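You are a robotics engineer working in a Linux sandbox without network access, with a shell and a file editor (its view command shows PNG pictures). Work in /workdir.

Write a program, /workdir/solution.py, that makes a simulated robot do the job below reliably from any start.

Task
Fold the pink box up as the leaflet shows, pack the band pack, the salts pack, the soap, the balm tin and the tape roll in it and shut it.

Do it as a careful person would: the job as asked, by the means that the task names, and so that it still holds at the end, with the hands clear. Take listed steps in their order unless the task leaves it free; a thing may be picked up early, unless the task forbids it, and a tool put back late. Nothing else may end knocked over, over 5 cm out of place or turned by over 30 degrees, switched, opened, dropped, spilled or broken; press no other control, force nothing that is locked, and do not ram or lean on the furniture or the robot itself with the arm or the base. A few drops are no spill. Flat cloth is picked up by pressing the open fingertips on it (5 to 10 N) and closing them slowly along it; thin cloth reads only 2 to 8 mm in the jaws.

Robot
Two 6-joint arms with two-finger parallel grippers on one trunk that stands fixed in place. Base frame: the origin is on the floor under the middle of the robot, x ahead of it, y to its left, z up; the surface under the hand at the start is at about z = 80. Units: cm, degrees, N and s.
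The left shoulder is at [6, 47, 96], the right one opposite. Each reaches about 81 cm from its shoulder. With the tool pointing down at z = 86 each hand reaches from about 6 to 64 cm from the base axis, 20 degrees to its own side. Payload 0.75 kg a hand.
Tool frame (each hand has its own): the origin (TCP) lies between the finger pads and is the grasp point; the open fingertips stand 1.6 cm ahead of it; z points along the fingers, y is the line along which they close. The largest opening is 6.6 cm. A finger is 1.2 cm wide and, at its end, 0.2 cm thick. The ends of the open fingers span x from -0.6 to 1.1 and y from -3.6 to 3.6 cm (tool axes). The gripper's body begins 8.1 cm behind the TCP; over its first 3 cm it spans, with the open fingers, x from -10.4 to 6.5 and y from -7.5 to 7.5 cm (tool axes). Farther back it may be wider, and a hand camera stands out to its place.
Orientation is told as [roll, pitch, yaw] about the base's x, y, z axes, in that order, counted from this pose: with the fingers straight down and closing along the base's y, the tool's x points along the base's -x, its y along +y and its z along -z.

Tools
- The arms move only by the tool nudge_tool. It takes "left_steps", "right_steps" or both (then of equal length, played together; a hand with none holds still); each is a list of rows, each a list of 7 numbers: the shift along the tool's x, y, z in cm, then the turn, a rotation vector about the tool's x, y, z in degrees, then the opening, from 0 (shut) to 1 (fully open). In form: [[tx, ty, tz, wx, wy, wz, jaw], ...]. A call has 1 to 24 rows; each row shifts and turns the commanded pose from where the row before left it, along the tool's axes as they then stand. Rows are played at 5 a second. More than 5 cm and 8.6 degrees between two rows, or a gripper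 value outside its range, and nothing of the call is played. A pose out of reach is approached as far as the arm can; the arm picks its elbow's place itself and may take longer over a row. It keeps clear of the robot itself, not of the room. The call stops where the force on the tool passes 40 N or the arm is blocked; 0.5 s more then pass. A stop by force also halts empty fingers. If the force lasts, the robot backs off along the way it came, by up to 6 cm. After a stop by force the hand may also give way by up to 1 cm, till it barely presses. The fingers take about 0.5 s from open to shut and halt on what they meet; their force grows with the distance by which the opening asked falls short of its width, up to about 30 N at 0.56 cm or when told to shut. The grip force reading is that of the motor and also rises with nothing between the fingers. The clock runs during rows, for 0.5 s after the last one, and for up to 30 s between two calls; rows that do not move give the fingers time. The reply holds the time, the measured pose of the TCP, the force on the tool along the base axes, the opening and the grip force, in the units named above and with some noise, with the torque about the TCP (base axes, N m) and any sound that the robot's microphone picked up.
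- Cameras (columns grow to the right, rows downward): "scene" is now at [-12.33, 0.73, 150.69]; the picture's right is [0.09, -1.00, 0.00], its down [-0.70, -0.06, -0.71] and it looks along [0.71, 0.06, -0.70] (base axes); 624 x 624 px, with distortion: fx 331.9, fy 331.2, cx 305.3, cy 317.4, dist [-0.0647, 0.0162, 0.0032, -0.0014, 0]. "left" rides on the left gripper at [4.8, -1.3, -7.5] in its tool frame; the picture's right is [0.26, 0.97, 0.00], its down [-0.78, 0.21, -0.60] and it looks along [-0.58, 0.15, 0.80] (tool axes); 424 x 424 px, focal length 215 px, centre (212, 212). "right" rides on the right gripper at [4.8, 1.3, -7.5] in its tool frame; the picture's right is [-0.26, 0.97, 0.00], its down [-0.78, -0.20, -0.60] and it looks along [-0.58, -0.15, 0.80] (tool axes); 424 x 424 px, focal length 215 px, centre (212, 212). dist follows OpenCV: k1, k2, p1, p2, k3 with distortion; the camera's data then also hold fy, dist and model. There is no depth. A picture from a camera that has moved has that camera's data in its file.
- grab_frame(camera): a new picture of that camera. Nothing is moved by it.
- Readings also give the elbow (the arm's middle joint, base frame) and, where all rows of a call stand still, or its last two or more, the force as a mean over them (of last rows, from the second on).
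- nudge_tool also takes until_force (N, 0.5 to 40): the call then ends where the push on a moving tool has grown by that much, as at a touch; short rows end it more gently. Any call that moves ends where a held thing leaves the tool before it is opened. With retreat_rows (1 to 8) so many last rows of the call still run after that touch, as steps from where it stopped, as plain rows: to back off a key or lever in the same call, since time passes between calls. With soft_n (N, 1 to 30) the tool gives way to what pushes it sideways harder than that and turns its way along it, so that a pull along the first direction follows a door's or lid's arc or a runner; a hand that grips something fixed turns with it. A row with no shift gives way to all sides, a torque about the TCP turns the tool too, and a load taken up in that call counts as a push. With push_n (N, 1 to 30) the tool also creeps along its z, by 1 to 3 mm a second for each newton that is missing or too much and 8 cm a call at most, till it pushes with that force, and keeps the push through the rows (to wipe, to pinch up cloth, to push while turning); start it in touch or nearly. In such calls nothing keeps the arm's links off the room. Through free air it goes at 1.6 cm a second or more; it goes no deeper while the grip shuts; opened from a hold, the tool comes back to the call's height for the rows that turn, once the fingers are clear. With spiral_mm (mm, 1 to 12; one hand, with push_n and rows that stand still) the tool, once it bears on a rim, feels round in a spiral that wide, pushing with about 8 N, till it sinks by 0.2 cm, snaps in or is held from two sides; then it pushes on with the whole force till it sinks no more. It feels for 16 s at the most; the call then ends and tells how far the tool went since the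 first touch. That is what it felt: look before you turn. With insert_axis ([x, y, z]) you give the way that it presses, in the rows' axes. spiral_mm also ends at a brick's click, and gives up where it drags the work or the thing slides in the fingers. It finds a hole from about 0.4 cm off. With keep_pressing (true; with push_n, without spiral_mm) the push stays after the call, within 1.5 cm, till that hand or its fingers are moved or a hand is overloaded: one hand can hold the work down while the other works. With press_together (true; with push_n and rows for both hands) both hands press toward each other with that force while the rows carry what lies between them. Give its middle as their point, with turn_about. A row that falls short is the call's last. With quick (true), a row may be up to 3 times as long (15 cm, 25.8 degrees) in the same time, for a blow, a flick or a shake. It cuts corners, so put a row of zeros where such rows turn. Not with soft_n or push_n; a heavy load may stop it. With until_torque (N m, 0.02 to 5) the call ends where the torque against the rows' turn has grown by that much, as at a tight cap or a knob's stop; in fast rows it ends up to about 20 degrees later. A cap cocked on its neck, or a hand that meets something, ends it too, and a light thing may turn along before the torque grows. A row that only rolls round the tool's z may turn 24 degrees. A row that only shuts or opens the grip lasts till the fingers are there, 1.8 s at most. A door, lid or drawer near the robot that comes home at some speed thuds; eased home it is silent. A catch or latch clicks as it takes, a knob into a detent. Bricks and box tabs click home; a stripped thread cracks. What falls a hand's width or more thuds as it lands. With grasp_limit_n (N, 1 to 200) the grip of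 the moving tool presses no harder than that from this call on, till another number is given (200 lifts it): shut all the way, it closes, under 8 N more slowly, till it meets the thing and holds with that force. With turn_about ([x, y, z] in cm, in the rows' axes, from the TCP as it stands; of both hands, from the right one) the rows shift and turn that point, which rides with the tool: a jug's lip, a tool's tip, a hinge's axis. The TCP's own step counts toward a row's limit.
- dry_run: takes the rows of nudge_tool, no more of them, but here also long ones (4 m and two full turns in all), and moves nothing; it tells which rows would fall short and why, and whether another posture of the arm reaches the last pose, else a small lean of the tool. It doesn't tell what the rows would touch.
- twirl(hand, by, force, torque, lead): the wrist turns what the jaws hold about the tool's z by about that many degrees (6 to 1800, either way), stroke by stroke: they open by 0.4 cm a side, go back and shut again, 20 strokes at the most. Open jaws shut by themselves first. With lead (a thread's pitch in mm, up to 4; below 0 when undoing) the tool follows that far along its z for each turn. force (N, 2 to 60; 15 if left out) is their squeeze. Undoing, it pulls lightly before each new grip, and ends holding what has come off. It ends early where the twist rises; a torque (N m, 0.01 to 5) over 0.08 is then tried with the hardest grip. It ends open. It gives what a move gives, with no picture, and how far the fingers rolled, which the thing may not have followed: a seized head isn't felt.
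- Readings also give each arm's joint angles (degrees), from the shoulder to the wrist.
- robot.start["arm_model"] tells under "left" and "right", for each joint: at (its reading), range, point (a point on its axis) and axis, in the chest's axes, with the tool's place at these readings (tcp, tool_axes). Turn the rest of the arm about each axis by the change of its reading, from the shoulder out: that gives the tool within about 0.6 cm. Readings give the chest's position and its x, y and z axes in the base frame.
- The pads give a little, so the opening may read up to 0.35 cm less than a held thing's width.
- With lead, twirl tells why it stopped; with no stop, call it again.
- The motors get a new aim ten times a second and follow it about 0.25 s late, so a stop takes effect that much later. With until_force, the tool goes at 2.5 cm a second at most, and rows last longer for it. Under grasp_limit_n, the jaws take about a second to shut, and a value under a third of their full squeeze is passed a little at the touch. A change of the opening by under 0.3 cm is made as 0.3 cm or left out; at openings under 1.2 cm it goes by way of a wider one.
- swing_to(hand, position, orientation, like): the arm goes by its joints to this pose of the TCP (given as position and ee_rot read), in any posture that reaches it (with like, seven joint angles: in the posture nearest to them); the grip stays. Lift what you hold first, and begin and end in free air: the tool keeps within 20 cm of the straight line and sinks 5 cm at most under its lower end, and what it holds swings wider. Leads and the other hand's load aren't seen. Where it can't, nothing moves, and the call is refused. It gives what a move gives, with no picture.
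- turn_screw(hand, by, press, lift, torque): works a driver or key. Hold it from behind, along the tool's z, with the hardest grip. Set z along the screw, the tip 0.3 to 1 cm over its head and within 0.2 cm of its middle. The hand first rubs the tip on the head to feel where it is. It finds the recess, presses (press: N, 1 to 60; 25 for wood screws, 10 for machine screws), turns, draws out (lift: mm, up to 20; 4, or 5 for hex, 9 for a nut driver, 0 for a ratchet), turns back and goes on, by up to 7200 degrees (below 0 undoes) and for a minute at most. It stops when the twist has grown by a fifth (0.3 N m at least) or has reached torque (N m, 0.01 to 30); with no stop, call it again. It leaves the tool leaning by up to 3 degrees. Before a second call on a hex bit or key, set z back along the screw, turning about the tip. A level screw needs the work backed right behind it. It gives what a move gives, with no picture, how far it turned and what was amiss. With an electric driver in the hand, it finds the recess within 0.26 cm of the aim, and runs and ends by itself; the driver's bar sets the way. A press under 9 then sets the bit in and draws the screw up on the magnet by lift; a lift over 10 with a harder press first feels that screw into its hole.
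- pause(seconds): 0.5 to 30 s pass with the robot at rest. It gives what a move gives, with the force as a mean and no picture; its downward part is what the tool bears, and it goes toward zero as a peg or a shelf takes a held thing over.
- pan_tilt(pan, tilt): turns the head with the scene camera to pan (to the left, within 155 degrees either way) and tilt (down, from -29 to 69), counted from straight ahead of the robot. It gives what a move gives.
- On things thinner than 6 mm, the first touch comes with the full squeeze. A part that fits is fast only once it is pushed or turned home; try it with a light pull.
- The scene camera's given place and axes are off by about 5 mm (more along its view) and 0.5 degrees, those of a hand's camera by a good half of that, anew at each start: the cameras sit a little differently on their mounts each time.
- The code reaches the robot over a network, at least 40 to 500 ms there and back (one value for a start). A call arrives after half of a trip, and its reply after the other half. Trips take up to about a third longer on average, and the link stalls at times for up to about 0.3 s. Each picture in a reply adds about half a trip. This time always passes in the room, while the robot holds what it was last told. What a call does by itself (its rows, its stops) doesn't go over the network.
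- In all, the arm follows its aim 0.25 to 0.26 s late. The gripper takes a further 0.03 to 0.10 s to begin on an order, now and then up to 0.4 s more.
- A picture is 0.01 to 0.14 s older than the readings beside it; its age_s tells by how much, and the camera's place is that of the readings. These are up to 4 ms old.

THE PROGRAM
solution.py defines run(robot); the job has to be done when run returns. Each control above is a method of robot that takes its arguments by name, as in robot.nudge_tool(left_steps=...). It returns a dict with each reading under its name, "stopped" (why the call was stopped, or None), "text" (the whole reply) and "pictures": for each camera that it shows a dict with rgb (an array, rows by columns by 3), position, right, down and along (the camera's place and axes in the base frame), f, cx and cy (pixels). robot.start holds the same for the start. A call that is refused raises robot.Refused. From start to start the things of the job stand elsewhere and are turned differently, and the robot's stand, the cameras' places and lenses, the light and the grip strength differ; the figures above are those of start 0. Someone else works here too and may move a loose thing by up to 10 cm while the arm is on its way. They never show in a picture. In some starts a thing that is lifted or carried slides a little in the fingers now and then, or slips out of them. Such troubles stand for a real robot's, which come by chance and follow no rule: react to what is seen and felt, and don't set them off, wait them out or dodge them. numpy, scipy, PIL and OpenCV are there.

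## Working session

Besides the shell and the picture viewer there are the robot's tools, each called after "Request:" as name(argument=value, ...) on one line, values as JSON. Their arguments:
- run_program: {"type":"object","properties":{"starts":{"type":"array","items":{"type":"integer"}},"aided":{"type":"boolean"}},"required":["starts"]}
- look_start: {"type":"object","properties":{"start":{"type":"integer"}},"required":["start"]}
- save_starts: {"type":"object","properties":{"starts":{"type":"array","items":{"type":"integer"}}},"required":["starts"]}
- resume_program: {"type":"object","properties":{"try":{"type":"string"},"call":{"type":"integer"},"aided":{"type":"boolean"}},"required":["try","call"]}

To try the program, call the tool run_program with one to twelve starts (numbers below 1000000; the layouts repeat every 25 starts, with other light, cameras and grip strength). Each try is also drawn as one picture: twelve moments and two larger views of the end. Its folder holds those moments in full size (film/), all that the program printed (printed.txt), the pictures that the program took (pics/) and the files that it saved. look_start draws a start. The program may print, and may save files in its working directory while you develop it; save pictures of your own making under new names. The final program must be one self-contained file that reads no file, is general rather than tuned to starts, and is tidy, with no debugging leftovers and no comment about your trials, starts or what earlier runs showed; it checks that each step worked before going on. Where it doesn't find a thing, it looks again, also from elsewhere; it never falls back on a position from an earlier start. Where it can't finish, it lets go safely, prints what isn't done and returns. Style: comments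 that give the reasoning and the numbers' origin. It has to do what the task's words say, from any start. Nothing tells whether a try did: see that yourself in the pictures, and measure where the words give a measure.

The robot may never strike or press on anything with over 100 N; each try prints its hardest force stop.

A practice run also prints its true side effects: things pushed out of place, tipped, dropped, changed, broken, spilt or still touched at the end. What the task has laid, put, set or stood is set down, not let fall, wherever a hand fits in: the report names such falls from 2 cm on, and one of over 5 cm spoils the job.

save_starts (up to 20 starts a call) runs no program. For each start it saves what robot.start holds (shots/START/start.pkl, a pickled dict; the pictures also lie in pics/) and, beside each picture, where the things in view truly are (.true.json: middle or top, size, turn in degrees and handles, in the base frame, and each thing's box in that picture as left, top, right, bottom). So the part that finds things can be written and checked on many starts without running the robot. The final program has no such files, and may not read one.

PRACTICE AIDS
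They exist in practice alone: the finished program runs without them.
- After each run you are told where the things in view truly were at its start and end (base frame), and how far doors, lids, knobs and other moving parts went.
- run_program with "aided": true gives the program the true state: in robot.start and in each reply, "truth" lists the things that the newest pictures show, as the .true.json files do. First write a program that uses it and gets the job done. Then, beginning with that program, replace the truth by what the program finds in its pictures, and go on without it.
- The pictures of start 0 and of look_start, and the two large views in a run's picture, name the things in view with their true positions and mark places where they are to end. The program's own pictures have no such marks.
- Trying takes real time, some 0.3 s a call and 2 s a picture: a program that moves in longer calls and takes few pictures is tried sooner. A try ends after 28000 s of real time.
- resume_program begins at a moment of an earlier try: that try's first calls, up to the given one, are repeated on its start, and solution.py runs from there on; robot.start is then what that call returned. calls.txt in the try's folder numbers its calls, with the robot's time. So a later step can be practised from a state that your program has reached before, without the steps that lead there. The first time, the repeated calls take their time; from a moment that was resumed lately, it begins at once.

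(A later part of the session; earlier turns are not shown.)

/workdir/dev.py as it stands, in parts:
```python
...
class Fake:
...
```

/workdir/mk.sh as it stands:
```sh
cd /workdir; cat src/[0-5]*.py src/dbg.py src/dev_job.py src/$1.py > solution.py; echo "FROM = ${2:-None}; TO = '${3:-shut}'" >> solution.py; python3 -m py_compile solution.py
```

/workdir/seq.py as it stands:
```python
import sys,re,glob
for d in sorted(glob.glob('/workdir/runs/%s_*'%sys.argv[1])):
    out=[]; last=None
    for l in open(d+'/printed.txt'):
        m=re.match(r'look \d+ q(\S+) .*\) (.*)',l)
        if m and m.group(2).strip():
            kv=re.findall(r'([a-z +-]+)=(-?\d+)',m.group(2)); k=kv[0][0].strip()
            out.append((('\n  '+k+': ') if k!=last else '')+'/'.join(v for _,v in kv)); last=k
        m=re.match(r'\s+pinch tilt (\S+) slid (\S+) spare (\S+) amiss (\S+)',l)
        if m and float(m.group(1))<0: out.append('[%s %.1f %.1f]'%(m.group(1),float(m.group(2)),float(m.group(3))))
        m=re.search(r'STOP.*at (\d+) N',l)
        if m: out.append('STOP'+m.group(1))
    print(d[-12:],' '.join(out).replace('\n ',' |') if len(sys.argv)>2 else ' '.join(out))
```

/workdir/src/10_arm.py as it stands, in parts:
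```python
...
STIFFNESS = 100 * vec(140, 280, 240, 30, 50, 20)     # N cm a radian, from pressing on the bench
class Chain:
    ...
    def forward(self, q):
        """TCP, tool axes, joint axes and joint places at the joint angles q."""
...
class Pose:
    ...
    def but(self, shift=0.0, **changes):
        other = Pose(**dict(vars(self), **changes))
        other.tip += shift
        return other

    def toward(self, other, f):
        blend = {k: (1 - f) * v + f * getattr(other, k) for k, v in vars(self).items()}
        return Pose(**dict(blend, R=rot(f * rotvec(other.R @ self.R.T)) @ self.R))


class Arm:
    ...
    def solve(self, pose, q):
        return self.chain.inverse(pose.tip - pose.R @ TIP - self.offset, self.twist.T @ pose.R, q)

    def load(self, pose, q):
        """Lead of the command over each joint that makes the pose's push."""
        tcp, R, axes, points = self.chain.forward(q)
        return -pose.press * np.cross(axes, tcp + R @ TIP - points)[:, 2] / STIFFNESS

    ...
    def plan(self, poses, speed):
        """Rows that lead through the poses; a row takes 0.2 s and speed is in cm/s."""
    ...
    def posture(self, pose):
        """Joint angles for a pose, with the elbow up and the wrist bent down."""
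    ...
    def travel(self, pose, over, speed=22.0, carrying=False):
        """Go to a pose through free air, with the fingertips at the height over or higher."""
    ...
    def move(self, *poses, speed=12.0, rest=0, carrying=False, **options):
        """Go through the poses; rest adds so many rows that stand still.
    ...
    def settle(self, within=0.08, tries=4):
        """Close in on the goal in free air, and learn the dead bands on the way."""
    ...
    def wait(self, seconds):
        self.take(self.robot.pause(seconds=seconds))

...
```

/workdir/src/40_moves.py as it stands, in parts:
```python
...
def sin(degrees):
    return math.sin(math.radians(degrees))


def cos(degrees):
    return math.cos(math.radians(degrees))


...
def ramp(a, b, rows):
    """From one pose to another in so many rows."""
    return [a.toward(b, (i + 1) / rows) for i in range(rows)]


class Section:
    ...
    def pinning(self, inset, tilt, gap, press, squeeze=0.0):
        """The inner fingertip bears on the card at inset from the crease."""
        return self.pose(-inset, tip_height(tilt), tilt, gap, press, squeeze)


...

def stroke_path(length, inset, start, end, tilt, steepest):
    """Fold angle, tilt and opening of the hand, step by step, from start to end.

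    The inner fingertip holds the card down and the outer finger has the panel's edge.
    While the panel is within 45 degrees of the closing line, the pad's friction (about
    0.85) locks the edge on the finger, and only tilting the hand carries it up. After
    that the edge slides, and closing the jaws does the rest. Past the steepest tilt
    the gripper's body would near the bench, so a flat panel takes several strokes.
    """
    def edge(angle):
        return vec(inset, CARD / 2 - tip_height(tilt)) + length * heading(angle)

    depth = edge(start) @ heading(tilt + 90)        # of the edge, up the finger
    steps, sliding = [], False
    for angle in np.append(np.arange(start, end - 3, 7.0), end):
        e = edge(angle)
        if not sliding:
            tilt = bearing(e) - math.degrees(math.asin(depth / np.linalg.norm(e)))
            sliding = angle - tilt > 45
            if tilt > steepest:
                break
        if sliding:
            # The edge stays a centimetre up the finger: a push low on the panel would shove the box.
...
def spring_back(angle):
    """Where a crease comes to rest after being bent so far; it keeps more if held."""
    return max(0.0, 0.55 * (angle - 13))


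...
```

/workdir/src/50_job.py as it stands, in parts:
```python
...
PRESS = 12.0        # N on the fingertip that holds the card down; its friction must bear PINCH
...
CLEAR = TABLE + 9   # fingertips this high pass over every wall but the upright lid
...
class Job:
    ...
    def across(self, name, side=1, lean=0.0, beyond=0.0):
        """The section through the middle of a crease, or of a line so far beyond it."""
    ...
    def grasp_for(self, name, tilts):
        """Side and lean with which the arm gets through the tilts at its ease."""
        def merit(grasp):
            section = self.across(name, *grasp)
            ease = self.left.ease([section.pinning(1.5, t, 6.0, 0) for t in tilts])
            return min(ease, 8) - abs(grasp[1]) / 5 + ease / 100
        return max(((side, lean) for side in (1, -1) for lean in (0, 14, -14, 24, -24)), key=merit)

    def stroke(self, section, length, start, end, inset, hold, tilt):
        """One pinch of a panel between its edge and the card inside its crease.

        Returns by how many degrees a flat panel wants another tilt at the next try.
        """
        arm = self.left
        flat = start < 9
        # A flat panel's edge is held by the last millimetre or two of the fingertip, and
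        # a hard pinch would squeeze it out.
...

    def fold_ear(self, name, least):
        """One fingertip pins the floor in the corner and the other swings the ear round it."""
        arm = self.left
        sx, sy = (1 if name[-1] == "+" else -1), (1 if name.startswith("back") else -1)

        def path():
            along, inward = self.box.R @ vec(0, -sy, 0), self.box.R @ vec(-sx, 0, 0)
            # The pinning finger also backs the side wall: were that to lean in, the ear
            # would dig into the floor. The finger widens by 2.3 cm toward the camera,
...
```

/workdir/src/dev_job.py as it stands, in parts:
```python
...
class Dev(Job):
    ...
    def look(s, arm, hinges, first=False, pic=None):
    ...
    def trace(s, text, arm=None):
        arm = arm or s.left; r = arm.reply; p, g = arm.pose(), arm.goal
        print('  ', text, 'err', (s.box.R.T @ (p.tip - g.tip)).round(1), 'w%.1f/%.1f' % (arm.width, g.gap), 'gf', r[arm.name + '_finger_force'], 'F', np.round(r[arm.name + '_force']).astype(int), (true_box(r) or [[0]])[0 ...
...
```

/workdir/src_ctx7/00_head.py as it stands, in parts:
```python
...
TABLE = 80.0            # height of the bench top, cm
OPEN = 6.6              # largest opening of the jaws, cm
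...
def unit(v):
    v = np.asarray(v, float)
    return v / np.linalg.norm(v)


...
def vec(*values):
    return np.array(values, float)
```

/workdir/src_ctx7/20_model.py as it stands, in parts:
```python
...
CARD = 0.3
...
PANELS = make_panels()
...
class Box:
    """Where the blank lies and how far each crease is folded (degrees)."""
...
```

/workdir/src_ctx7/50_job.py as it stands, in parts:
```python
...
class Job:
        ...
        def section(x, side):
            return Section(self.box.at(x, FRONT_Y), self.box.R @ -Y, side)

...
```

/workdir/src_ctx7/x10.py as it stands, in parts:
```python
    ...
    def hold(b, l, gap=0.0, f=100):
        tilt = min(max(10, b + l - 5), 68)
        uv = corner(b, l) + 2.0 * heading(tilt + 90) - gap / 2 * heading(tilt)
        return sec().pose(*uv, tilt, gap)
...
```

```bash
cd /workdir && python3 seq.py 067 1; grep -v '^          *$' runs/067_start3/printed.txt | sed -n '/saved station/,$p' | cut -c1-200 | head -70
```

```text
s/067_start0  | side-: 0 [-2.5 0.2 -0.3] 0 [-2.5 0.1 -0.3] 23 49 86 91 91 89  | side+: 0 [-2.5 0.7 -0.6] 2 [-1.9 0.5 -0.3] 19 37 STOP40 40 43 46 81 88 88  | front ear+: -11/88 79/71  | back ear+: -9/71 72/71  | side-: 89 91  | front ear-: -22/91 68/77  | back ear-: -21/77 76/74  | side-: 74 90  | top: 0/0 [-2.4 0.1 0.2] 0/-0 [-2.5 0.0 0.2] 0/-0 [-2.5 0.0 0.0] 0/-0 [-2.5 0.2 0.1] 0/0 [-2.4 0.1 0.1] 0/0 [-2.5 0.2 -0.1] 0/-0 [-2.5 0.1 -0.1] 0/-0 [-2.5 0.1 -0.0] 0/-0 [-2.4 0.1 0.0] 0/-0 [-2.5 0.2 0.1] 0/-0 [-2.5 -0.0 0.1] 0/-0 [-2.5 0.2 0.1] 0/-0 [-2.5 0.3 0.1] 0/-0 [-2.5 0.1 -0.1] 0/-0 [-2.5 0.0 0.1] 0/-0 [-2.5 0.1 -0.0]
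s/067_start1  | side-: 0 [-2.5 0.3 -0.1] 7 [-0.8 0.0 -0.2] 19 37 74 90 90 90  | side+: 0 [-2.5 0.2 0.1] 7 [-0.8 -0.0 0.2] 26 53 87 93  | front ear+: -35/93 81/76  | back ear+: -20/76 71/76  | side-: 89 90  | front ear-: -21/90 82/74  | back ear-: -17/74 76/72  | side-: 72 89  | top: 0/0 [-2.5 0.0 0.5] 13/-1 24/-1 42/1 73/2  | front: -0 [-2.5 0.2 -0.2] 19 31 39  | side+: 78 91  | side-: 83 90  | front: 37 90/81/98 89/84/95  | back ear+: 70/89 95/89  | wing+: 0 [-2.4 0.1 0.2] 0 [-2.5 0.0 0.5] 10 24 96  | flap: 0 [-2.4 -0.0 0.1] 0 [-2.5 0.0 0.1] 0 [-2.5 0.0 0.1] 0 [-2.5 -0.0 0.1] 0 [-2.5 -0.0 0.3] 0 [-2.5 0.0 0.1] 0 [-2.5 -0.0 -0.1] 0 [-2.5 0.0 -0.2] 8 [-0.5 0.0 0.1] 33 60  | side-: 90 90  | back ear-: 75/90 94/90  | wing-: 1 [-2.3 0.2 -0.5] STOP47 26 85 70 103  | side-: 90 90  | flap: 60  | back: 27/-0/67 88/93/86
/067_start10  | side-: 0 [-2.5 0.4 0.1] STOP44 0 STOP46 [-2.5 1.4 -1.0] 0 [-2.1 0.3 0.1] 1 [-1.8 0.6 -0.5] 18 36 STOP44 40 STOP40 41 STOP40 42 STOP40 44 STOP40 44
/067_start12  | side-: 0 [-2.5 0.1 -0.5] 4 [-1.4 0.2 -0.4] STOP48 20 36 STOP47 47 84 90 90 90  | side+: 0 [-2.5 0.3 0.0] 0 [-2.5 0.3 0.1] 0 [-2.5 0.2 0.2] 0 [-2.5 0.5 -0.2] 0 [-2.5 0.4 -0.2] 0 [-2.5 0.2 -0.0] 0 [-2.5 0.2 -0.1] 0 [-2.5 0.3 -0.1] 0 [-2.5 0.6 -0.4] 0 [-2.5 0.5 -0.4] 0 [-2.5 0.5 -0.2] 0 [-2.5 0.3 -0.3] 0 [-2.5 0.6 -0.5] 5 [-1.4 0.1 0.2] 22 57
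/067_start14  | side-: 0 [-2.5 0.1 -0.3] 3 [-1.8 0.3 -0.5] 6 [-0.9 0.2 -0.5] 16 32 STOP40 32 STOP40 37 STOP40 40 STOP40 45 STOP40 48 84
/067_start21  | side-: 0 [-2.5 0.3 -0.1] 7 [-0.8 0.1 -0.2] 22 32 78 90 90 91  | side+: 0 [-2.5 0.1 0.0] 7 [-0.8 0.0 0.1] 20 38 80 89  | front ear+: -21/89 77/72  | back ear+: -15/72 74/72  | side-: 90 90  | front ear-: -26/90 77/73  | back ear-: -26/73 76/73  | side-: 73 91  | top: 0/0 [-2.5 0.3 0.0] 4/-1 [-1.8 0.2 0.1] 13/0 21/0 28/2 43/2 71/2  | front: -0 [-2.5 0.9 -1.0] 0 [-2.0 0.1 -0.2] 17 29 51  | side+: 78 89  | side-: 80 92  | front: 49 90/82/97 89/84/95  | back ear+: 72/90 96/89  | wing+: 1 [-2.2 0.4 -0.0] 11 28 90 75 103  | flap: 0 [-2.4 0.0 0.0] 0 [-2.5 0.1 0.2] 0 [-2.5 0.1 -0.1] 0 [-2.4 -0.0 -0.3] 0 [-2.5 -0.0 0.1] 0 [-2.5 -0.0 0.1] 0 [-2.5 0.0 -0.0] 0 [-2.5 0.2 0.1] 0 [-2.4 -0.0 0.1] 1 [-2.3 -0.0 0.1] 2 [-2.1 0.0 0.1] 30 71  | side-: 92 91  | back ear-: 76/91 94/91  | wing-: 0 [-2.5 0.1 -0.4] 25 84 103  | side-: 91 92  | flap: 71  | back: 27/-0/75 88/92/88
s/067_start3  | side-: 0 [-2.5 0.3 -0.7] STOP44 2 [-1.9 0.1 -0.4] STOP47 19 STOP47 35 STOP47 47 85 89 89 81  | side+: 0 [-2.5 0.1 0.2] 0 [-2.5 -0.0 0.2] 0 [-2.5 0.2 0.2] 15 35 STOP40 64 87 90  | front ear+: -25/90 78/74  | back ear+: -16/74 74/73  | side-: 81 89  | front ear-: -20/89 78/75  | back ear-: -18/75 74/72  | side-: 72 90  | top: 1/1 [-2.1 0.2 0.3] 12/-1 22/-1 33/0 75/1  | front: -0 [-2.5 0.1 -0.0] 19 30 62  | side+: 73 91  | side-: 73 90  | front: 61 90/70/108 90/84/96  | back ear+: 73/89 96/89  | wing+: 0 [-2.5 0.3 -0.0] 2 [-1.9 0.2 0.0] 3 [-1.9 0.1 0.2] 3 [-1.8 0.0 0.3] 3 [-1.8 0.1 0.1] 3 [-1.7 0.0 0.3] 18 52 102  | flap: 0 [-2.4 0.5 -0.2] 1 [-2.4 0.5 -0.2] 1 [-2.3 0.6 -0.1] 20 71  | side-: 90 90  | back ear-: 74/90 97/90  | wing-: 0 [-2.5 0.3 -0.5] STOP50 26 STOP46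 35 STOP57 44 STOP51 47 97  | side-: 90 90
s/067_start5  | side-: 0 [-2.5 0.1 -0.1] 23 47 86 91 91 91  | side+: 0 [-2.5 0.2 -0.1] 0 [-2.5 0.4 -0.2] 0 [-2.5 0.1 0.2] 0 [-2.5 0.3 -0.1] 6 [-0.9 0.0 0.2] 23 50 86 93  | front ear+: -35/93 80/76  | back ear+: -19/76 74/76  | side-: 90 90  | front ear-: -26/90 61/77 77/76  | back ear-: -21/76 62/78  | side-: 78 92  | top: 0/0 [-2.5 0.1 0.3] 3/-1 [-2.0 0.0 0.2] 13/-1 23/-1 35/0 84/2  | front: -0 [-2.5 0.5 -0.3] 20 41  | side+: 82 91  | side-: 83 89  | front: 38 90/81/98 89/84/95  | back ear+: 74/90 96/89  | wing+: 1 [-2.2 0.2 0.1] 3 [-1.7 0.2 0.2] 4 [-1.6 0.0 0.2] 17 47 97  | flap: 0 [-2.5 0.8 -0.4] 1 [-1.9 0.0 0.2] 0 [-2.1 0.2 0.3] 2 [-1.5 0.0 0.5] 24 81  | side-: 90 91  | back ear-: 62/91 75/89 92/89  | wing-: 0 STOP43 [-2.5 0.6 -0.7] STOP46 24 STOP44 STOP40 25 STOP50 91 STOP42 91  | side-: 89 90  | flap: 80  | back: 30/-0/81 87/89/90
== saved station call 577 t 1044.5
   seen band pack [49.77  5.79 80.23] -88 err [-0.1  0.7 -0.7] w6.6/6.6 gf 0.1 F [-9  2 -3] [40.7, 26.7] 
   seen salts pack [42.27  6.08 80.24] 87 err [-0.1  0.7 -0.7] w6.6/6.6 gf 0.1 F [-9  2 -3] [40.7, 26.7] 
   seen soap [34.61  5.89 80.43] -86 err [-0.1  0.7 -0.7] w6.6/6.6 gf 0.1 F [-9  2 -3] [40.7, 26.7] 
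   seen balm tin [46.04 -4.14 80.27] -9 err [-0.1  0.7 -0.7] w6.6/6.6 gf 0.1 F [-9  2 -3] [40.7, 26.7] 
   seen tape roll [37.45 -4.15 80.31] -7 err [-0.1  0.7 -0.7] w6.6/6.6 gf 0.1 F [-9  2 -3] [40.7, 26.7] 
   found band pack [48.43  5.62 80.09] -87 m0.07 side 92 lean 10 err [-0.3 -0.3 -0. ] w6.6/6.6 gf 0.2 F [ 17 -14   1] [40.7, 26.7] 
   gripped err [-0.1  0.  -0.1] w3.9/0.0 gf 8.1 F [ 14 -13   0] [40.7, 26.7] 
look 589 q0.75 57 tw [-1.5 -0.7  1.4] box [40.7 26.7] 0.0 ([40.7, 26.7], 0.0) 
   down err [-0.1  0.6 -0.6] w3.9/0.0 gf 8.2 F [-1 -3 14] [40.7, 26.7] 
   packed True [-4.18  3.31 -0.12] err [ 0.1  0.7 -0.7] w6.6/6.6 gf 0.1 F [-5  1  2] [40.7, 26.5] backE-=88
snap ([40.7, 26.5, 80.1], 0.0, 0) backE-=88 side-=90 top=84 inner=96 front=90 backE+=96 side+=89 wing-=97
   found salts pack [40.93  5.76 80.32] 86 m0.03 side 87 lean 0 err [-0.4  0.2 -2. ] w6.6/6.6 gf 0.0 F [0 0 3] [40.7, 26.5] 
   gripped err [ 0.2 -0.3  0.4] w3.9/0.0 gf 8.1 F [-1  1  0] [40.7, 26.5] 
look 608 q0.78 66 tw [-1.3 -0.7  1.4] box [40.7 26.5] 0.0 ([40.7, 26.5], 0.0) 
   down err [-0.2  0.2 -0.2] w3.9/0.0 gf 8.3 F [ 2 -3 14] [40.7, 26.5] 
   packed True [-6.13 -2.48  0.25] err [-0.3  0.1 -0.7] w6.6/6.6 gf 0.0 F [-7  6  0] [40.7, 26.5] 
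snap ([40.7, 26.5, 80.1], 0.0, 0) top=84 frontE-=90 side-=90 inner=96 front=90 backE-=88 side+=89 backE+=96
   found soap [33.57  5.61 80.35] -88 m0.04 side 94 lean 0 err [-0.4  0.4 -1.5] w6.6/6.6 gf 0.1 F [ 1 -2  3] [40.7, 26.5] 
   gripped err [0.8 0.3 0.1] w3.6/0.0 gf 7.7 F [ 1 -1  0] [40.7, 26.5] 
look 626 q0.63 57 tw [-1.  -1.1  1.1] box [40.7 26.5] 0.1 ([40.7, 26.5], 0.0) 
   down err [ 0.2  0.4 -0.2] w3.6/0.0 gf 8.7 F [ 6 -3 12] [40.7, 26.5] 
   packed True [4.77 3.26 0.1 ] err [-0.  -0.1 -0.8] w6.6/6.6 gf 0.2 F [-4  3  3] [40.7, 26.5] 
snap ([40.7, 26.5, 80.1], 0.0, 0) backE+=96 side+=89 top=84 inner=96 front=90 backE-=88 side-=90 wing+=102
   found balm tin [44.9  -4.16 80.32] 2 m0.02 side 128 lean 20 err [-0.3  0.4 -2. ] w6.6/6.6 gf 0.1 F [ 1 -2  4] [40.7, 26.5] 
   gripped err [ 0.   0.2 -0.1] w4.3/0.0 gf 6.2 F [ 11 -14   0] [40.7, 26.5] 
look 645 q0.81 54 tw [-1.5 -1.   0.8] box [40.7 26.5] 0.1 ([40.7, 26.5], 0.0) 
   down err [ 0.2  0.3 -0.4] w4.3/0.0 gf 5.7 F [ 3 -2  8] [40.7, 26.5] 
   packed True [ 1.77 -2.65  0.13] err [-0.3  0.1 -0.9] w6.6/6.6 gf 0.0 F [-5  5  1] [40.7, 26.3] 
snap ([40.7, 26.3, 80.1], 0.0, 0) top=84 inner=95 front=90 side-=90 backE-=88 side+=89 backE+=96
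   found tape roll [36.54 -4.48 80.5 ] 4 m0.06 side 122 lean 10 err [-0.2  0.3 -1.8] w6.6/6.6 gf 0.0 F [ 2 -2  4] [40.7, 26.3] 
   gripped err [ 0.   0.4 -1.1] w3.6/0.0 gf 1.1 F [-4 10  4] [40.7, 26.3] 
   found tape roll [36.7  -3.64 80.19] 44 m0.22 side 121 lean 10 err [-0.1  0.2 -1.5] w6.6/6.6 gf 0.0 F [ 2 -2  4] [40.7, 26.3] 
   gripped err [0.8 0.3 0.3] w3.9/0.0 gf 0.1 F [ 3 -6 -4] [40.7, 26.3] 
   found tape roll [36.97 -3.61 80.16] 29 m0.22 side 121 lean 10 err [ 0.6  0.6 -1.2] w6.6/6.6 gf 0.1 F [ 1 -2  3] [40.7, 26.3] 
   gripped err [ 0.1 -0.1  0.2] w4.4/0.0 gf 0.1 F [ 1 -4 -4] [40.7, 26.3] 
look 682 q0.89 58 tw [-1.2 -1.2  0.8] box [40.7 26.3] -0.0 ([40.7, 26.3], 0.0) 
   down err [-0.   0.5 -0.4] w0.0/0.0 gf 0.1 F [ 2 -2  4] [40.7, 26.3] 
   packed False [ 6.5 -2.7  0.3] err [0.2 0.4 0.1] w6.6/6.6 gf 0.1 F [10 -7 -2] [40.7, 26.2] 
snap ([40.7, 26.2, 80.1], 0.0, 0) top=84 side+=89 inner=95 front=90 backE+=96 side-=90 backE-=88 wing+=102
   found tape roll [36.66 -3.45 80.17] 7 m0.23 side 123 lean 10 err [-0.1  0.1 -1. ] w6.6/6.6 gf 0.1 F [-1  3  2] [40.7, 26.2] 
   gripped err [ 0.7  0.3 -0.2] w4.5/0.0 gf 0.1 F [  8 -16  -3] [40.7, 26.2] 
look 704 q0.94 60 tw [-1.3 -1.5  1. ] box [40.7 26.2] -0.0 ([40.7, 26.2], 0.0) 
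   down err [-0.1  0.5 -0.5] w0.0/0.0 gf 0.1 F [ 2 -2  4] [40.7, 26.2] 
   packed False [ 6.5 -2.7  0.3] err [ 0.2  0.4 -0.2] w6.6/6.6 gf 0.1 F [-7  6  1] [40.7, 26.1] 
snap ([40.7, 26.1, 80.1], 0.0, 0) top=84 side+=89 inner=95 front=90 backE+=96 side-=90 backE-=88 wing+=102
   found tape roll [36.81 -3.54 80.18] -21 m0.23 side 123 lean 10 err [-0.2  0.1 -0.9] w6.6/6.6 gf 0.0 F [ 2 -1  4] [40.7, 26.1] 
   gripped err [ 0.5  0.5 -0.1] w4.5/0.0 gf 0.1 F [ 4 -7 -4] [40.7, 26.1] 
look 727 q0.86 55 tw [-1.2 -1.5  1.2] box [40.7 26.1] -0.0 ([40.7, 26.1], 0.0) 
   down err [ 0.   0.6 -0.4] w0.0/0.0 gf 0.0 F [ 2 -1  4] [40.7, 26.1] 
   packed False [ 6.5 -2.7  0.3] err [ 0.3  0.4 -0.1] w6.6/6.6 gf 0.0 F [-8  6 -1] [40.7, 25.9] 
snap ([40.7, 25.9, 80.1], 0.0, 0) top=84 side+=89 inner=95 front=90 backE+=96 side-=90 backE-=88
Traceback (most recent call last):
  File "solution.py", line 1607, in run
    try: script(J)
         ~~~~~~^^^
  File "solution.py", line 1641, in script
    if step == 'packed': J.pack_all()
                         ~~~~~~~~~~^^
  File "solution.py", line 1427, in pack_all
    self.pack(good)
    ~~~~~~~~~^^^^^^
  File "solution.py", line 1414, in pack
    raise Trouble("the %s could not be packed" % good.name)
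<run_path>.Trouble: the tape roll could not be packed
```

```bash
cd /workdir && grep -v '^          *$' runs/067_start12/printed.txt | cut -c1-200 | head -50; cat dev.py | head -60
```

```text
look 0 q0.97 316 tw [-1.1 -2.   1.5] box [38.1 15.9] -14.4 None 
look 4 q0.97 113 tw [-0.9 -2.2  2.5] box [37.5 15.7] -12.4 ([37.5, 15.6], -12.0) side-=0
   pinch tilt -2.5 slid 0.12 spare -0.45 amiss 0.0 err [ 0.1  0.1 -0.1] w5.6/6.6 gf 10.3 F [ 3 -2 17] [37.4, 15.6] 
   stroke 0>56 press 17 pinch 7.0 err [ 0.5 -0.3 -0.2] w3.4/4.9 gf 0.0 F [-6  4 16] [37.4, 15.6] side-=4
look 13 q0.98 107 tw [-0.9 -2.3  2.9] box [37.6 15.7] -12.2 ([37.6, 15.6], -12.0) side-=4
   pinch tilt -1.4 slid 0.16 spare -0.38 amiss 0.0 err [ 0.1  0.3 -0.1] w5.7/6.6 gf 10.0 F [ 1 -1 16] [37.5, 15.7] 
   stroke 4>53 press 17 pinch 7.0 err [ 0.1 -0.2  0.3] w5.3/5.1 gf 4.5 F [-14  12  25] [37.6, 15.6] side-=49
   STOP 20 stopped in row 2 (left hand): the force on the tool passed its limit at 48 N (the readings are from after the 
look 23 q0.92 100 tw [-0.9 -2.3  3.1] box [37.7 15.6] -12.1 ([37.7, 15.6], -12.0) side-=20
   pinch tilt 1.0 slid 0.15 spare -0.52 amiss 0.0 err [ 0.1  0.2 -0.1] w5.5/6.6 gf 9.4 F [ 0  4 22] [37.5, 15.6] 
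   stroke 20>83 press 14 pinch 7.0 err [ 0.3 -0.3  0.5] w4.6/4.3 gf 7.7 F [-16  11  31] [37.9, 15.4] side-=76
look 33 q0.87 93 tw [-0.8 -2.2  3. ] box [37.9 15.6] -12.0 ([37.9, 15.6], -12.0) side-=36
   pinch tilt 1.0 slid 2.01 spare -4.23 amiss 0.0 err [ 0.1  0.3 -0.2] w1.9/6.6 gf 5.2 F [ 2  1 12] [37.4, 15.7] side-=67
   STOP 37 stopped in row 20 (left hand): the force on the tool passed its limit at 47 N (the readings are from after the
   stroke 36>140 press 14 pinch 11.0 err [0. 0. 0.] w4.4/1.1 gf 9.3 F [ 4 -3  7] [38.1, 15.5] side-=59
look 40 q0.87 83 tw [-0.9 -2.2  2.8] box [38.2 15.4] -12.0 ([38.2, 15.4], -12.0) side-=47
   stroke 47>150 press 14 pinch 11.0 err [ 0.1 -0.1  0.4] w1.1/1.1 gf 6.7 F [-9  5 29] [38.6, 15.2] side-=144 backE-=-21 frontE-=-21
look 48 q0.95 90 tw [-0.6 -2.1  3. ] box [38.8 15.4] -12.0 ([38.8, 15.4], -12.0) side-=84
   stroke 84>150 press 14 pinch 11.0 err [ 0.2 -0.2  0.3] w2.3/2.5 gf 0.4 F [-14   7  26] [39.0, 15.3] side-=151 backE-=-47 frontE-=-47
look 56 q0.97 99 tw [-0.5 -2.1  3.1] box [39.3 15.4] -12.0 ([39.3, 15.4], -12.0) side-=90
snap ([39.3, 15.4, 80.2], -12.0, 0) side-=90 backE-=-24 frontE-=-24
== saved side- call 57 t 135.9
look 61 q0.95 88 tw [-0.8 -2.3  3. ] box [39.3 15.4] -11.9 ([39.3, 15.4], -12.0) side-=90
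look 70 q0.90 94 tw [-0.7 -2.3  2.9] box [39.3 21.4] -3.0 ([39.3, 21.4], -3.0) side-=90
look 73 q0.99 96 tw [ 0.2 -2.5  2.9] box [39.3 21.3] -3.2 ([39.3, 21.4], -3.0) side+=0
   pinch tilt -2.5 slid 0.30 spare 0.02 amiss 0.0 err [-0.2  0.2 -0.2] w6.1/6.6 gf 9.7 F [ 6 -1 25] [39.4, 21.3] 
   stroke 0>56 press 17 pinch 7.0 err [-0.5  1.1 -0.8] w3.9/5.4 gf 0.0 F [10 -2  8] [38.4, 21.6] 
look 83 q1.00 76 tw [ 0.1 -2.3  3.1] box [38.5 21.5] -4.1 ([38.5, 21.5], -4.0) side+=0
   pinch tilt -2.5 slid 0.28 spare 0.08 amiss 0.0 err [-0.2  0.1 -0.2] w6.1/6.6 gf 9.2 F [ 9 -3 28] [38.6, 21.5] 
   stroke 0>56 press 17 pinch 7.0 err [-0.5  1.1 -0.8] w3.9/5.5 gf 0.1 F [ 9 -1  7] [37.6, 21.6] 
look 93 q1.00 74 tw [-0.2 -2.5  3. ] box [37.6 21.4] -4.0 ([37.6, 21.4], -4.0) side+=0
   pinch tilt -2.5 slid 0.16 spare 0.17 amiss 0.0 err [-0.3 -0.1 -0.1] w6.2/6.6 gf 9.5 F [-2  3 22] [37.7, 21.4] 
   stroke 0>56 press 17 pinch 7.0 err [-0.4  0.9 -0.8] w4.1/5.6 gf 0.1 F [ 9 -2  7] [36.7, 21.5] 
look 103 q0.97 74 tw [-0.4 -2.7  2.6] box [36.7 21.4] -3.9 ([36.7, 21.4], -4.0) side+=0
   pinch tilt -2.5 slid 0.52 spare -0.17 amiss 0.0 err [-0.1 -0.1 -0.1] w5.9/6.6 gf 9.9 F [13 -8 26] [36.8, 21.4] 
   stroke 0>56 press 17 pinch 7.0 err [-0.1  1.  -0.8] w3.6/5.2 gf 0.0 F [ 8 -1  7] [36.1, 21.6] 
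look 113 q1.00 74 tw [-0.4 -2.7  2.8] box [35.8 21.5] -3.1 ([35.8, 21.5], -3.0) side+=0
   pinch tilt -2.5 slid 0.38 spare -0.20 amiss 0.0 err [ 0.   0.1 -0.2] w5.9/6.6 gf 9.6 F [ 3  0 22] [36.1, 21.5] 
   stroke 0>56 press 17 pinch 7.0 err [-0.3  1.  -0.8] w3.6/5.2 gf 0.1 F [5 0 4] [35.4, 21.5] 
look 123 q1.00 75 tw [-0.4 -2.6  3.1] box [34.9 21.4] -3.1 ([34.9, 21.4], -3.0) side+=0
   pinch tilt -2.5 slid 0.25 spare -0.02 amiss 0.0 err [-0.2  0.1 -0.1] w6.0/6.6 gf 10.1 F [ 5 -3 21] [35.1, 21.4] 
   stroke 0>56 press 17 pinch 7.0 err [-0.1  1.  -0.7] w4.0/5.4 gf 0.0 F [7 0 8] [34.4, 21.4] 
look 133 q1.00 74 tw [-0.6 -2.5  3.1] box [34.  21.2] -3.0 ([34.0, 21.2], -3.0) side+=0
   pinch tilt -2.5 slid 0.16 spare -0.05 amiss 0.0 err [-0.2  0.2 -0.1] w6.0/6.6 gf 9.8 F [-1  3 19] [34.1, 21.2] 
   stroke 0>56 press 17 pinch 7.0 err [-0.1  1.1 -0.7] w3.9/5.3 gf 0.1 F [ 8 -2  6] [33.4, 21.2] 
look 143 q0.97 72 tw [-0.7 -2.8  2.6] box [33.  21.1] -3.9 ([33.0, 21.1], -4.0) side+=0
   pinch tilt -2.5 slid 0.33 spare -0.05 amiss 0.0 err [-0.1  0.2 -0.1] w6.0/6.6 gf 10.0 F [ 4  1 26] [33.2, 21.1] 
   stroke 0>56 press 17 pinch 7.0 err [-0.2  1.  -0.7] w3.9/5.3 gf 0.0 F [ 8 -1  7] [32.5, 21.0] 
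look 153 q0.97 72 tw [-0.7 -2.9  2.7] box [32.2 20.9] -4.0 ([32.2, 20.9], -4.0) side+=0
   pinch tilt -2.5 slid 0.58 spare -0.39 amiss 0.0 err [ 0.1  0.2 -0.1] w5.7/6.6 gf 9.4 F [10 -5 26] [32.4, 20.9] 
# offline helpers
import glob,pickle,json,sys
exec(compile(''.join(open(f).read() for f in sorted(glob.glob('/workdir/src/[0-5]*.py'))),'/workdir/solution.py','exec'))
exec(open('/workdir/src/dbg.py').read())
def truth(i):
    t={}
    for c in ('scene','left','right'):
        t.update({d['name']:d for d in json.load(open(f'/workdir/shots/{i}/pics/000_{c}.true.json'))['things']})
    return t
class Fake:
    def __init__(s,start): s.start=start
def tile(ims,n,path='/workdir/v/a.png'):
    H=max(i.shape[0] for i in ims);W=max(i.shape[1] for i in ims)
    ims=[np.pad(i,((0,H-i.shape[0]),(0,W-i.shape[1]),(0,0))) for i in ims]
    while len(ims)%n: ims.append(ims[0]*0)
    cv2.imwrite(path,np.vstack([np.hstack(ims[i:i+n]) for i in range(0,len(ims),n)]))
```

```bash
cd /workdir && cat > t_force.py <<'E'
exec(open('dev.py').read())
st=pickle.load(open('shots/12/start.pkl','rb'))
J=Job(Fake(st)); arm=J.left
def show(name,box,start,end,press,tilt):
    J.box=box; g=J.grasp_for(name,range(-3,58,10)); s=J.across(name,*g); L=PANELS[name].length
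    inset=min(L+.2,OPEN-.55-L*cos(start)-CARD/2*sin(start))
    steps=stroke_path(L,inset,start,end,tilt,44 if start<9 else 53)
    path=[s.pinning(inset,t,gap,press) for a,t,gap,sl in steps]
    back=[s.pinning(inset,t,min(OPEN,gap+.4),4) for a,t,gap,sl in steps][::-1]
    arm.goal=path[0]; arm.q=arm.posture(path[0])[0]; arm.q_command=arm.q+arm.load(path[0],arm.q); arm.command=arm.chain.forward(arm.q_command)[:2]
    rows,states=arm.plan(path+back,6.5)
    print(name,g,start)
    q=arm.q
    for qc,pose in states:
        q=arm.solve(pose,q)[0]; tcp,R,axes,pts=arm.chain.forward(q)
        Jm=np.vstack([np.cross(axes,tcp-pts).T,axes.T]); W=np.linalg.solve(Jm.T,STIFFNESS*(qc-q))
        print('  P%.0f'%pose.press,np.degrees(q).round(0),(-W[:3]).round(0),'%.0f'%np.linalg.norm(W[:3]))
show('side-',Box(37.6,15.6,-12),4,150,17,-1.4)
show('side+',Box(39.3,21.3,-3),0,150,26,-2.5)
E
python3 t_force.py; grep -n "" runs/067_start12/calls.txt | sed -n 17,23p | cut -c1-400
```

```text
side- (-1, 0) 4
  P17 [ 57.  14. 122.  -1.  42. 136.] [-4.  6. 24.] 25
  P17 [ 54.  16. 119.   4.  49. 130.] [-11.  12.  21.] 27
  P17 [ 52.  18. 115.   8.  55. 125.] [-11.  12.  21.] 27
  P17 [ 50.  21. 111.  11.  61. 122.] [-12.  12.  21.] 27
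  P17 [ 48.  24. 107.  13.  67. 119.] [-13.  12.  21.] 27
  P17 [ 47.  27. 103.  16.  74. 117.] [-13.  12.  21.] 28
  P17 [ 45.  30.  98.  17.  80. 116.] [-14.  12.  21.] 28
  P17 [ 44.  34.  94.  19.  87. 114.] [-15.  12.  21.] 29
  P4 [ 44.  34.  94.  19.  87. 115.] [ 20. -18.  -9.] 28
  P4 [ 45.  30.  99.  17.  80. 116.] [ 20. -18.  -6.] 27
  P4 [ 47.  27. 103.  16.  74. 117.] [ 18. -17.  -5.] 26
  P4 [ 48.  23. 107.  13.  67. 119.] [ 17. -17.  -5.] 24
  P4 [ 50.  20. 111.  11.  61. 122.] [ 15. -16.  -4.] 23
  P4 [ 52.  18. 115.   8.  55. 125.] [ 14. -16.  -4.] 22
  P4 [ 55.  16. 119.   4.  48. 130.] [ 13. -15.  -3.] 20
  P4 [ 57.  14. 123.  -1.  42. 136.] [ 12. -15.  -3.] 19
side+ (-1, 0) 0
  P26 [ 30.  47.  63.   1.  72. -64.] [10. -6. 22.] 25
  P26 [ 31.  43.  70.  -2.  64. -62.] [ 23. -12.  25.] 36
  P26 [ 32.  39.  77.  -5.  56. -59.] [ 21. -11.  24.] 34
  P26 [ 33.  36.  83. -10.  49. -55.] [ 19. -11.  24.] 33
  P26 [ 34.  33.  89. -16.  41. -49.] [ 17. -10.  24.] 31
  P26 [ 36.  31.  95. -24.  35. -40.] [ 16. -10.  24.] 31
  P26 [ 37.  29. 100. -37.  29. -27.] [ 15. -10.  24.] 30
  P26 [ 39.  28. 104. -55.  26.  -8.] [ 14. -10.  24.] 30
  P26 [ 40.  28. 109. -76.  26.  14.] [ 12. -10.  24.] 29
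  P4 [ 40.  28. 108. -76.  26.  13.] [ -0.  -2. -10.] 10
  P4 [ 40.  28. 108. -76.  26.  13.] [ -0.  -2. -10.] 10
  P4 [ 39.  28. 104. -54.  26.  -9.] [-15.  11.   8.] 20
  P4 [ 37.  29.  99. -37.  29. -27.] [-16.  10.   7.] 20
  P4 [ 36.  31.  94. -24.  35. -40.] [-17.  10.   7.] 21
  P4 [ 34.  33.  89. -16.  42. -49.] [-18.  10.   7.] 22
  P4 [ 33.  36.  83.  -9.  49. -55.] [-19.  11.   6.] 23
  P4 [ 32.  40.  76.  -5.  56. -59.] [-21.  11.   6.] 24
  P4 [ 30.  43.  70.  -2.  64. -62.] [-23.  12.   6.] 26
  P4 [ 29.  48.  62.   1.  73. -64.] [-26.  13.   6.] 30
17:17 34.1 s nudge_tool
18:18 40.5 s nudge_tool
19:19 48.0 s nudge_tool
20:20 48.9 s nudge_tool
21:21 51.6 s nudge_tool
22:22 51.7 s grab_frame
23:23 51.9 s grab_frame
```

```bash
cd /workdir && grep -v '^          *$' runs/072_start0/printed.txt | cut -c1-250 | head -30; grep -v '^          *$' runs/067_start10/printed.txt | cut -c1-170 | head -42
```

```text
look 220 q0.85 110 tw [ 2.6 -0.8 -4.5] box [39.6 26.8] -0.2 ([39.6, 26.8], 0.0) 
-- top -2.5 26 11 0.4 False
th0.5 w6.05 b0.3 g9 z22|th22.8 w5.94 b0.2 g9 z25|th26.3 w5.91 b0.2 g9 z26|th29.9 w5.86 b0.2 g9 z27|th33.4 w5.83 b0.2 g9 z28|th38.9 w5.78 b0.2 g9 z29|
look 235 q0.94 62 tw [ 3.1  1.  -5.9] box [39.5 26.8] -1.0 ([39.5, 26.8], -1.0) 
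-- flap -2.5 26 11 0.4 False
th0.1 w5.08 b0.0 g9 z27|th13.4 w5.02 b0.0 g9 z32|th16.2 w5.00 b0.0 g9 z29|th18.8 w4.97 b0.1 g9 z24|th21.9 w4.94 b0.1 g9 z23|th28.5 w4.86 b0.1 g9 z33|
look 250 q0.95 84 tw [ 2.5  1.1 -5.8] box [39.7 26.6] -1.0 ([39.7, 26.5], -1.0) 
-- wing+ -2.5 26 11 0.4 False
th0.3 w6.45 b0.1 g9 z32|th12.5 w6.29 b0.1 g9 z32|th17.2 w6.24 b0.1 g9 z32|th21.7 w6.18 b0.1 g9 z32|th28.0 w6.10 b0.1 g9 z33|th9.5 w5.29 b0.2 g0 z36|
look 0 q0.97 293 tw [-1.2 -0.4 -1.3] box [49.2 11.5] -7.8 None 
look 4 q0.97 123 tw [-1.3 -1.3 -0.6] box [48.8 11. ] -8.2 ([48.8, 10.9], -8.0) side-=0
   pinch tilt -2.5 slid 0.44 spare 0.05 amiss 0.0 err [-0.3  0.2  0.3] w6.1/6.6 gf 9.6 F [-6  5 34] [48.4, 10.8] 
   stroke 0>56 press 17 pinch 7.0 err [ 0.4  0.4 -0.2] w3.8/5.4 gf 0.1 F [-9  3 20] [48.1, 10.9] 
   STOP 11 stopped in row 1 (left hand): the force on the tool passed its limit at 44 N (the readings are from after the 
look 14 q0.94 117 tw [-1.5 -1.4 -0.9] box [48.2 10.9] -8.9 ([48.2, 10.9], -9.0) side-=0
   STOP 19 stopped in row 1 (left hand): the force on the tool passed its limit at 46 N (the readings are from after the 
   pinch tilt -2.5 slid 1.41 spare -1.04 amiss 0.4 err [0. 0. 0.] w5.0/6.6 gf 2.3 F [-2  1  2] [48.1, 10.8] 
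look 22 q0.95 109 tw [-1.7 -1.5 -0.8] box [48.2 10.9] -9.0 ([48.2, 10.9], -9.0) side-=0
   pinch tilt -2.1 slid 0.34 spare 0.11 amiss 0.0 err [-0.1  0.   0.3] w6.2/6.6 gf 9.0 F [ 0 -2 33] [47.9, 10.9] 
   stroke 0>49 press 17 pinch 7.0 err [ 0.4  0.4 -0.1] w3.9/5.6 gf 0.1 F [-7  2 17] [47.5, 11.1] 
look 31 q0.96 117 tw [-1.5 -1.5 -1.3] box [47.9 11. ] -9.9 ([47.9, 11.0], -10.0) side-=1
   pinch tilt -1.8 slid 0.63 spare -0.48 amiss 0.0 err [-0.3  0.2  0.3] w5.6/6.6 gf 10.1 F [-2  4 28] [47.5, 10.9] 
   stroke 1>50 press 17 pinch 7.0 err [0.1 0.4 0.4] w5.2/5.0 gf 5.0 F [-16   9  26] [47.5, 10.9] side-=46
look 41 q0.87 102 tw [-1.4 -1.3 -1.3] box [47.5 10.9] -10.0 ([47.5, 10.9], -10.0) side-=18
   pinch tilt 1.0 slid 0.07 spare -0.16 amiss 0.0 err [0.2 0.3 0.2] w5.9/6.6 gf 9.7 F [-1 -1 21] [47.5, 10.9] 
   stroke 18>81 press 14 pinch 7.0 err [0.2 0.4 0.3] w4.8/4.7 gf 5.8 F [-17  10  26] [47.7, 10.9] side-=78
look 51 q0.85 101 tw [-1.6 -1.1 -0.9] box [47.9 10.8] -9.1 ([47.9, 10.8], -9.0) side-=36
   pinch tilt 1.0 slid 1.58 spare -3.65 amiss 0.0 err [0.6 0.4 0.3] w2.4/6.6 gf 6.5 F [ 0  2 17] [47.8, 10.8] side-=65
   STOP 55 stopped in row 18 (left hand): the force on the tool passed its limit at 44 N (the readings are from after the
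   stroke 36>141 press 14 pinch 11.0 err [0. 0. 0.] w4.4/1.1 gf 8.2 F [ 7 -3  5] [49.0, 10.5] side-=58
look 58 q0.84 97 tw [-1.3 -1.  -0.8] box [49.1 10.5] -8.1 ([49.1, 10.5], -8.0) side-=40
   pinch tilt 1.0 slid 1.49 spare -4.05 amiss 0.0 err [0.7 0.7 0.3] w2.0/6.6 gf 7.1 F [ 7 -1 18] [48.7, 10.6] side-=73
   STOP 62 stopped in row 22 (left hand): the force on the tool passed its limit at 40 N (the readings are from after the
   stroke 40>145 press 14 pinch 11.0 err [0. 0. 0.] w4.4/1.1 gf 7.6 F [12 -7  4] [50.5, 10.1] side-=60
look 65 q0.81 92 tw [-1.1 -1.2 -1.3] box [50.6 10.2] -7.9 ([50.6, 10.2], -8.0) side-=41
   pinch tilt 1.0 slid 1.75 spare -4.19 amiss 0.0 err [0.5 0.6 0.2] w1.9/6.6 gf 7.2 F [ 9 -2 20] [50.3, 10.3] side-=73
   STOP 69 stopped in row 24 (left hand): the force on the tool passed its limit at 40 N (the readings are from after the
   stroke 41>146 press 14 pinch 11.0 err [0. 0. 0.] w4.3/1.1 gf 8.3 F [ 7 -3  5] [51.9, 9.8] side-=60
look 72 q0.83 92 tw [-1.1 -1.2 -1.3] box [52.   9.8] -7.0 ([52.0, 9.8], -7.0) side-=42
   pinch tilt 1.0 slid 1.53 spare -4.25 amiss 0.0 err [0.9 0.7 0.3] w1.9/6.6 gf 6.3 F [ 5 -1 16] [51.5, 10.1] side-=80
   STOP 76 stopped in row 23 (left hand): the force on the tool passed its limit at 40 N (the readings are from after the
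   stroke 42>147 press 14 pinch 11.0 err [0. 0. 0.] w4.2/1.1 gf 7.0 F [ 9 -5  2] [53.5, 9.6] side-=65
look 79 q0.86 96 tw [-1.2 -1.1 -1.2] box [53.6  9.7] -6.0 ([53.6, 9.7], -6.0) side-=44
   pinch tilt 1.0 slid 1.85 spare -4.55 amiss 0.0 err [0.4 0.5 0.3] w1.6/6.6 gf 5.7 F [ 8 -1 15] [53.2, 9.8] side-=77
   STOP 83 stopped in row 22 (left hand): the force on the tool passed its limit at 40 N (the readings are from after the
   stroke 44>150 press 14 pinch 11.0 err [0. 0. 0.] w4.4/1.0 gf 7.4 F [ 18 -10   3] [55.0, 9.3] side-=54
look 86 q0.85 97 tw [-1.2 -1.3 -1.2] box [55.1  9.3] -5.0 ([55.1, 9.3], -5.0) side-=44
   pinch tilt 1.0 slid 1.95 spare -4.65 amiss 0.0 err [0.5 0.6 0.3] w1.4/6.6 gf 5.1 F [ 3  1 13] [54.6, 9.4] side-=79
troke(self.across(crease, *grasp, beyond), length, angle + lead, end + lead,
           ~~~~~~~~~~~^^^^^^^^^^^^^^^^^^^^^^^^^^^^^^^^^^^^^^^^^^^^^^^^^^^^^^^^^^^^^^^^^^^^^^^
                       inset or length + 0.2, hold if angle > 22 else 0,
```

```bash
cd /workdir && cp -r src src_ctx9 && python3 - <<'E'
s=open('src/50_job.py').read()
a=s.index('    def stroke('); b=s.index('    def fold_ear(')
new='''    def stroke(self, section, length, start, end, inset, hold, knack):
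        """One pinch of a panel between its edge and the card inside its crease.

        knack holds what the strokes before it have taught: the dip of the hand on a flat
        panel (degrees), and how much harder than usual to press (N).
        """
        arm = self.left
        flat, tilt = start < 9, min(1.0, knack["dip"] + start / 4)
        # Joint friction adds to the push as the arm stretches, and takes from it as it draws in.
        drawing = section.out @ unit((section.origin - arm.chain.shoulder) * vec(1, 1, 0))
        steady = 13 + 2 * drawing + min(0.0, knack["harder"]) / 2
        firm = 22 + 4 * drawing + knack["harder"] if flat else steady + 2
        inset = min(inset, OPEN - 0.55 - length * cos(start) - CARD / 2 * sin(start), 1.5 if flat else OPEN)
        steps = stroke_path(length, inset, start, end, tilt, 44 if flat else 53)
        # The outer finger comes down well outside the panel, and then moves in.
        wide = min(1.2, max(0.0, inset - 0.6)) if start > 35 else 2.0
        arm.move(section.pose(wide - inset, 6.5, tilt, OPEN), section.pose(wide - inset, 1.6, tilt, OPEN),
                 section.pose(-inset, 1.1, tilt, OPEN))
        if start < 20:
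            arm.settle(0.12, 2)
        done = arm.move(*ramp(arm.goal, section.pinning(inset, tilt, OPEN, PRESS), 3))
        # The touch tells the card's height better than the camera: 3 mm make some 15 N.
        section.origin[2] += np.clip(arm.pose().tip[2] - arm.goal.tip[2], -0.4, 0.4) * done
        spare = 0.0
        if done and not steps[0][3]:
            # The jaws close till the outer finger has the edge, and tell where it lies.
            before, pinned = arm.pose(), section.pinning(inset, tilt, OPEN, PRESS + 5)
            done = arm.move(pinned, pinned.but(squeeze=OPEN - steps[0][2] + 1.4), rest=3, grasp_limit_n=12)
            now = arm.pose()
            slid = (now.tip - before.tip) @ section.out + (before.gap - now.gap) / 2
            spare = now.gap - steps[0][2]
            self.trace("pinch tilt %.1f slid %.2f spare %.2f dz %.2f" % (tilt, slid, spare, section.origin[2] - TABLE))
            section.origin += section.out * ((now.tip - section.origin) @ section.out - now.gap / 2 + inset)
            if done:
                arm.goal = section.pinning(inset, tilt, now.gap, pinned.press, 1.0)
            if start < 4 and (slid > 0.8 or spare < -1.1):
                # The outer fingertip stuck on the bench, or it went over the card.
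                knack["dip"] += 0.4 if slid > 0.8 else -0.5
                steps = []
            elif start > 20 and spare < -1.0:
                # The edge slides on the finger already, and the panel has risen.
                start = math.degrees(math.acos(cos(start) + (spare + 0.3) / length))
                steps, spare = stroke_path(length, inset, start, end, tilt, 53, True), 0.0
        if done and steps:
            # While the edge is locked on the finger the jaws keep their force; once it slides,
            # they have to close in step with the arm. A slight tow outward keeps the inner
            # fingertip from being drawn off its hold.
            path = [section.pinning(inset - flat * np.interp(t - tilt, (0, 8), (0, 0.4)), t,
                                    gap + (0 if sliding else spare), np.interp(t, (22, 40), (firm, steady)),
                                    0.1 if sliding else 0.7 if angle - t > 28 else 1.2)
                    for angle, t, gap, sliding in steps]
            done = arm.move(path[0].toward(path[1], 0.5), *path[1:], speed=6.5,
                            grasp_limit_n=8 if 9 <= start < 25 else 11)
            if done and hold:
                arm.wait(hold)
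            self.trace("stroke %.0f>%.0f press %.0f/%.0f" % (start, steps[-1][0], firm, steady))
        if done and steps:
            # The panel is eased back to rest while the blank is still held, or it would jump.
            lost = arm.width < path[-1].gap - 1.0
            back = [section.pinning(inset, t, min(OPEN, gap + 0.4), 4) for angle, t, gap, _ in steps[::-1]
                    if angle > spring_back(steps[-1][0]) - 7 and not lost]
            slack = arm.goal.but(press=4)
            arm.move(slack, *(ramp(slack, back[1], 3) + back[2:] if len(back) > 1 else []), speed=7)
            knack["harder"] += 1.5 * (lost and flat and knack["harder"] < 3)
        knack["harder"] -= 3 * (not done and knack["harder"] > -8)
        # Jaws that open while tilted would drive the lower finger into the bench: lift first.
        lifted = arm.goal.but(0.8 * Z, gap=arm.width, press=0.0, squeeze=0.0)
        arm.move(*ramp(arm.goal.but(gap=arm.width, squeeze=0.0), lifted, 2),
                 lifted.but(1.5 * Z, gap=min(OPEN, arm.width + 1.5)), section.pose(-inset, 7.5, 0, OPEN))

    def fold(self, name, least, end, hold=3.0):
        """Fold a panel till it stays at least so far up, bending it to end for that.

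        The card keeps about 0.55 of a fold, and 0.6 of one that is held for some seconds.
        """
        arm = self.left
        crease, hinges, beyond = name, [name], 0.0
        length = PANELS[name].length
        inset = length + 0.2
        if name == "inner":         # the two creases of the wall's top act as one between them
            crease, hinges, beyond, length, inset = "top", ["top", "inner"], 0.33, 5.1, 4.0
        elif name == "front":       # the bent top of the wall serves as its edge
            length, inset = 5.1, 2.0
        grasp = self.grasp_for(crease, range(-3, 58, 10))
        # Close to the flap, too few edges show to aim by.
        lookout = (-8, 15) if name == "flap" else (-2, 7.5)
        # On a flat panel the outer fingertip has to hover below the card's face: the
        # card's thickness makes 2.6 degrees across the jaws.
        knack, near_misses = dict(dip=-2.5, harder=0.0), 0
        for attempt in range(16):
            if name == "flap" or attempt == 0:
                arm.travel(self.across(crease, *grasp, beyond).pose(*lookout, 0, OPEN), CLEAR)
            self.look(arm, hinges)
            angle = max(0.0, sum(self.box.angle[h] for h in hinges))
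            # More strokes add next to nothing once two have gone the whole way.
            if angle >= least or angle >= least - 4 and near_misses >= 1:
                return
            near_misses += angle >= least - 6
            self.stroke(self.across(crease, *grasp, beyond), length, angle, end, inset,
                        hold if angle > 22 else 0, knack)

'''
open('src/50_job.py','w').write(s[:a]+new+s[b:])
s=open('src/40_moves.py').read()
s=s.replace("def stroke_path(length, inset, start, end, tilt, steepest):","def stroke_path(length, inset, start, end, tilt, steepest, sliding=False):").replace("    steps, sliding = [], False\n","    steps = []\n")
open('src/40_moves.py','w').write(s)
E
sh mk.sh x14 None sides
```

```text
(no output)
```

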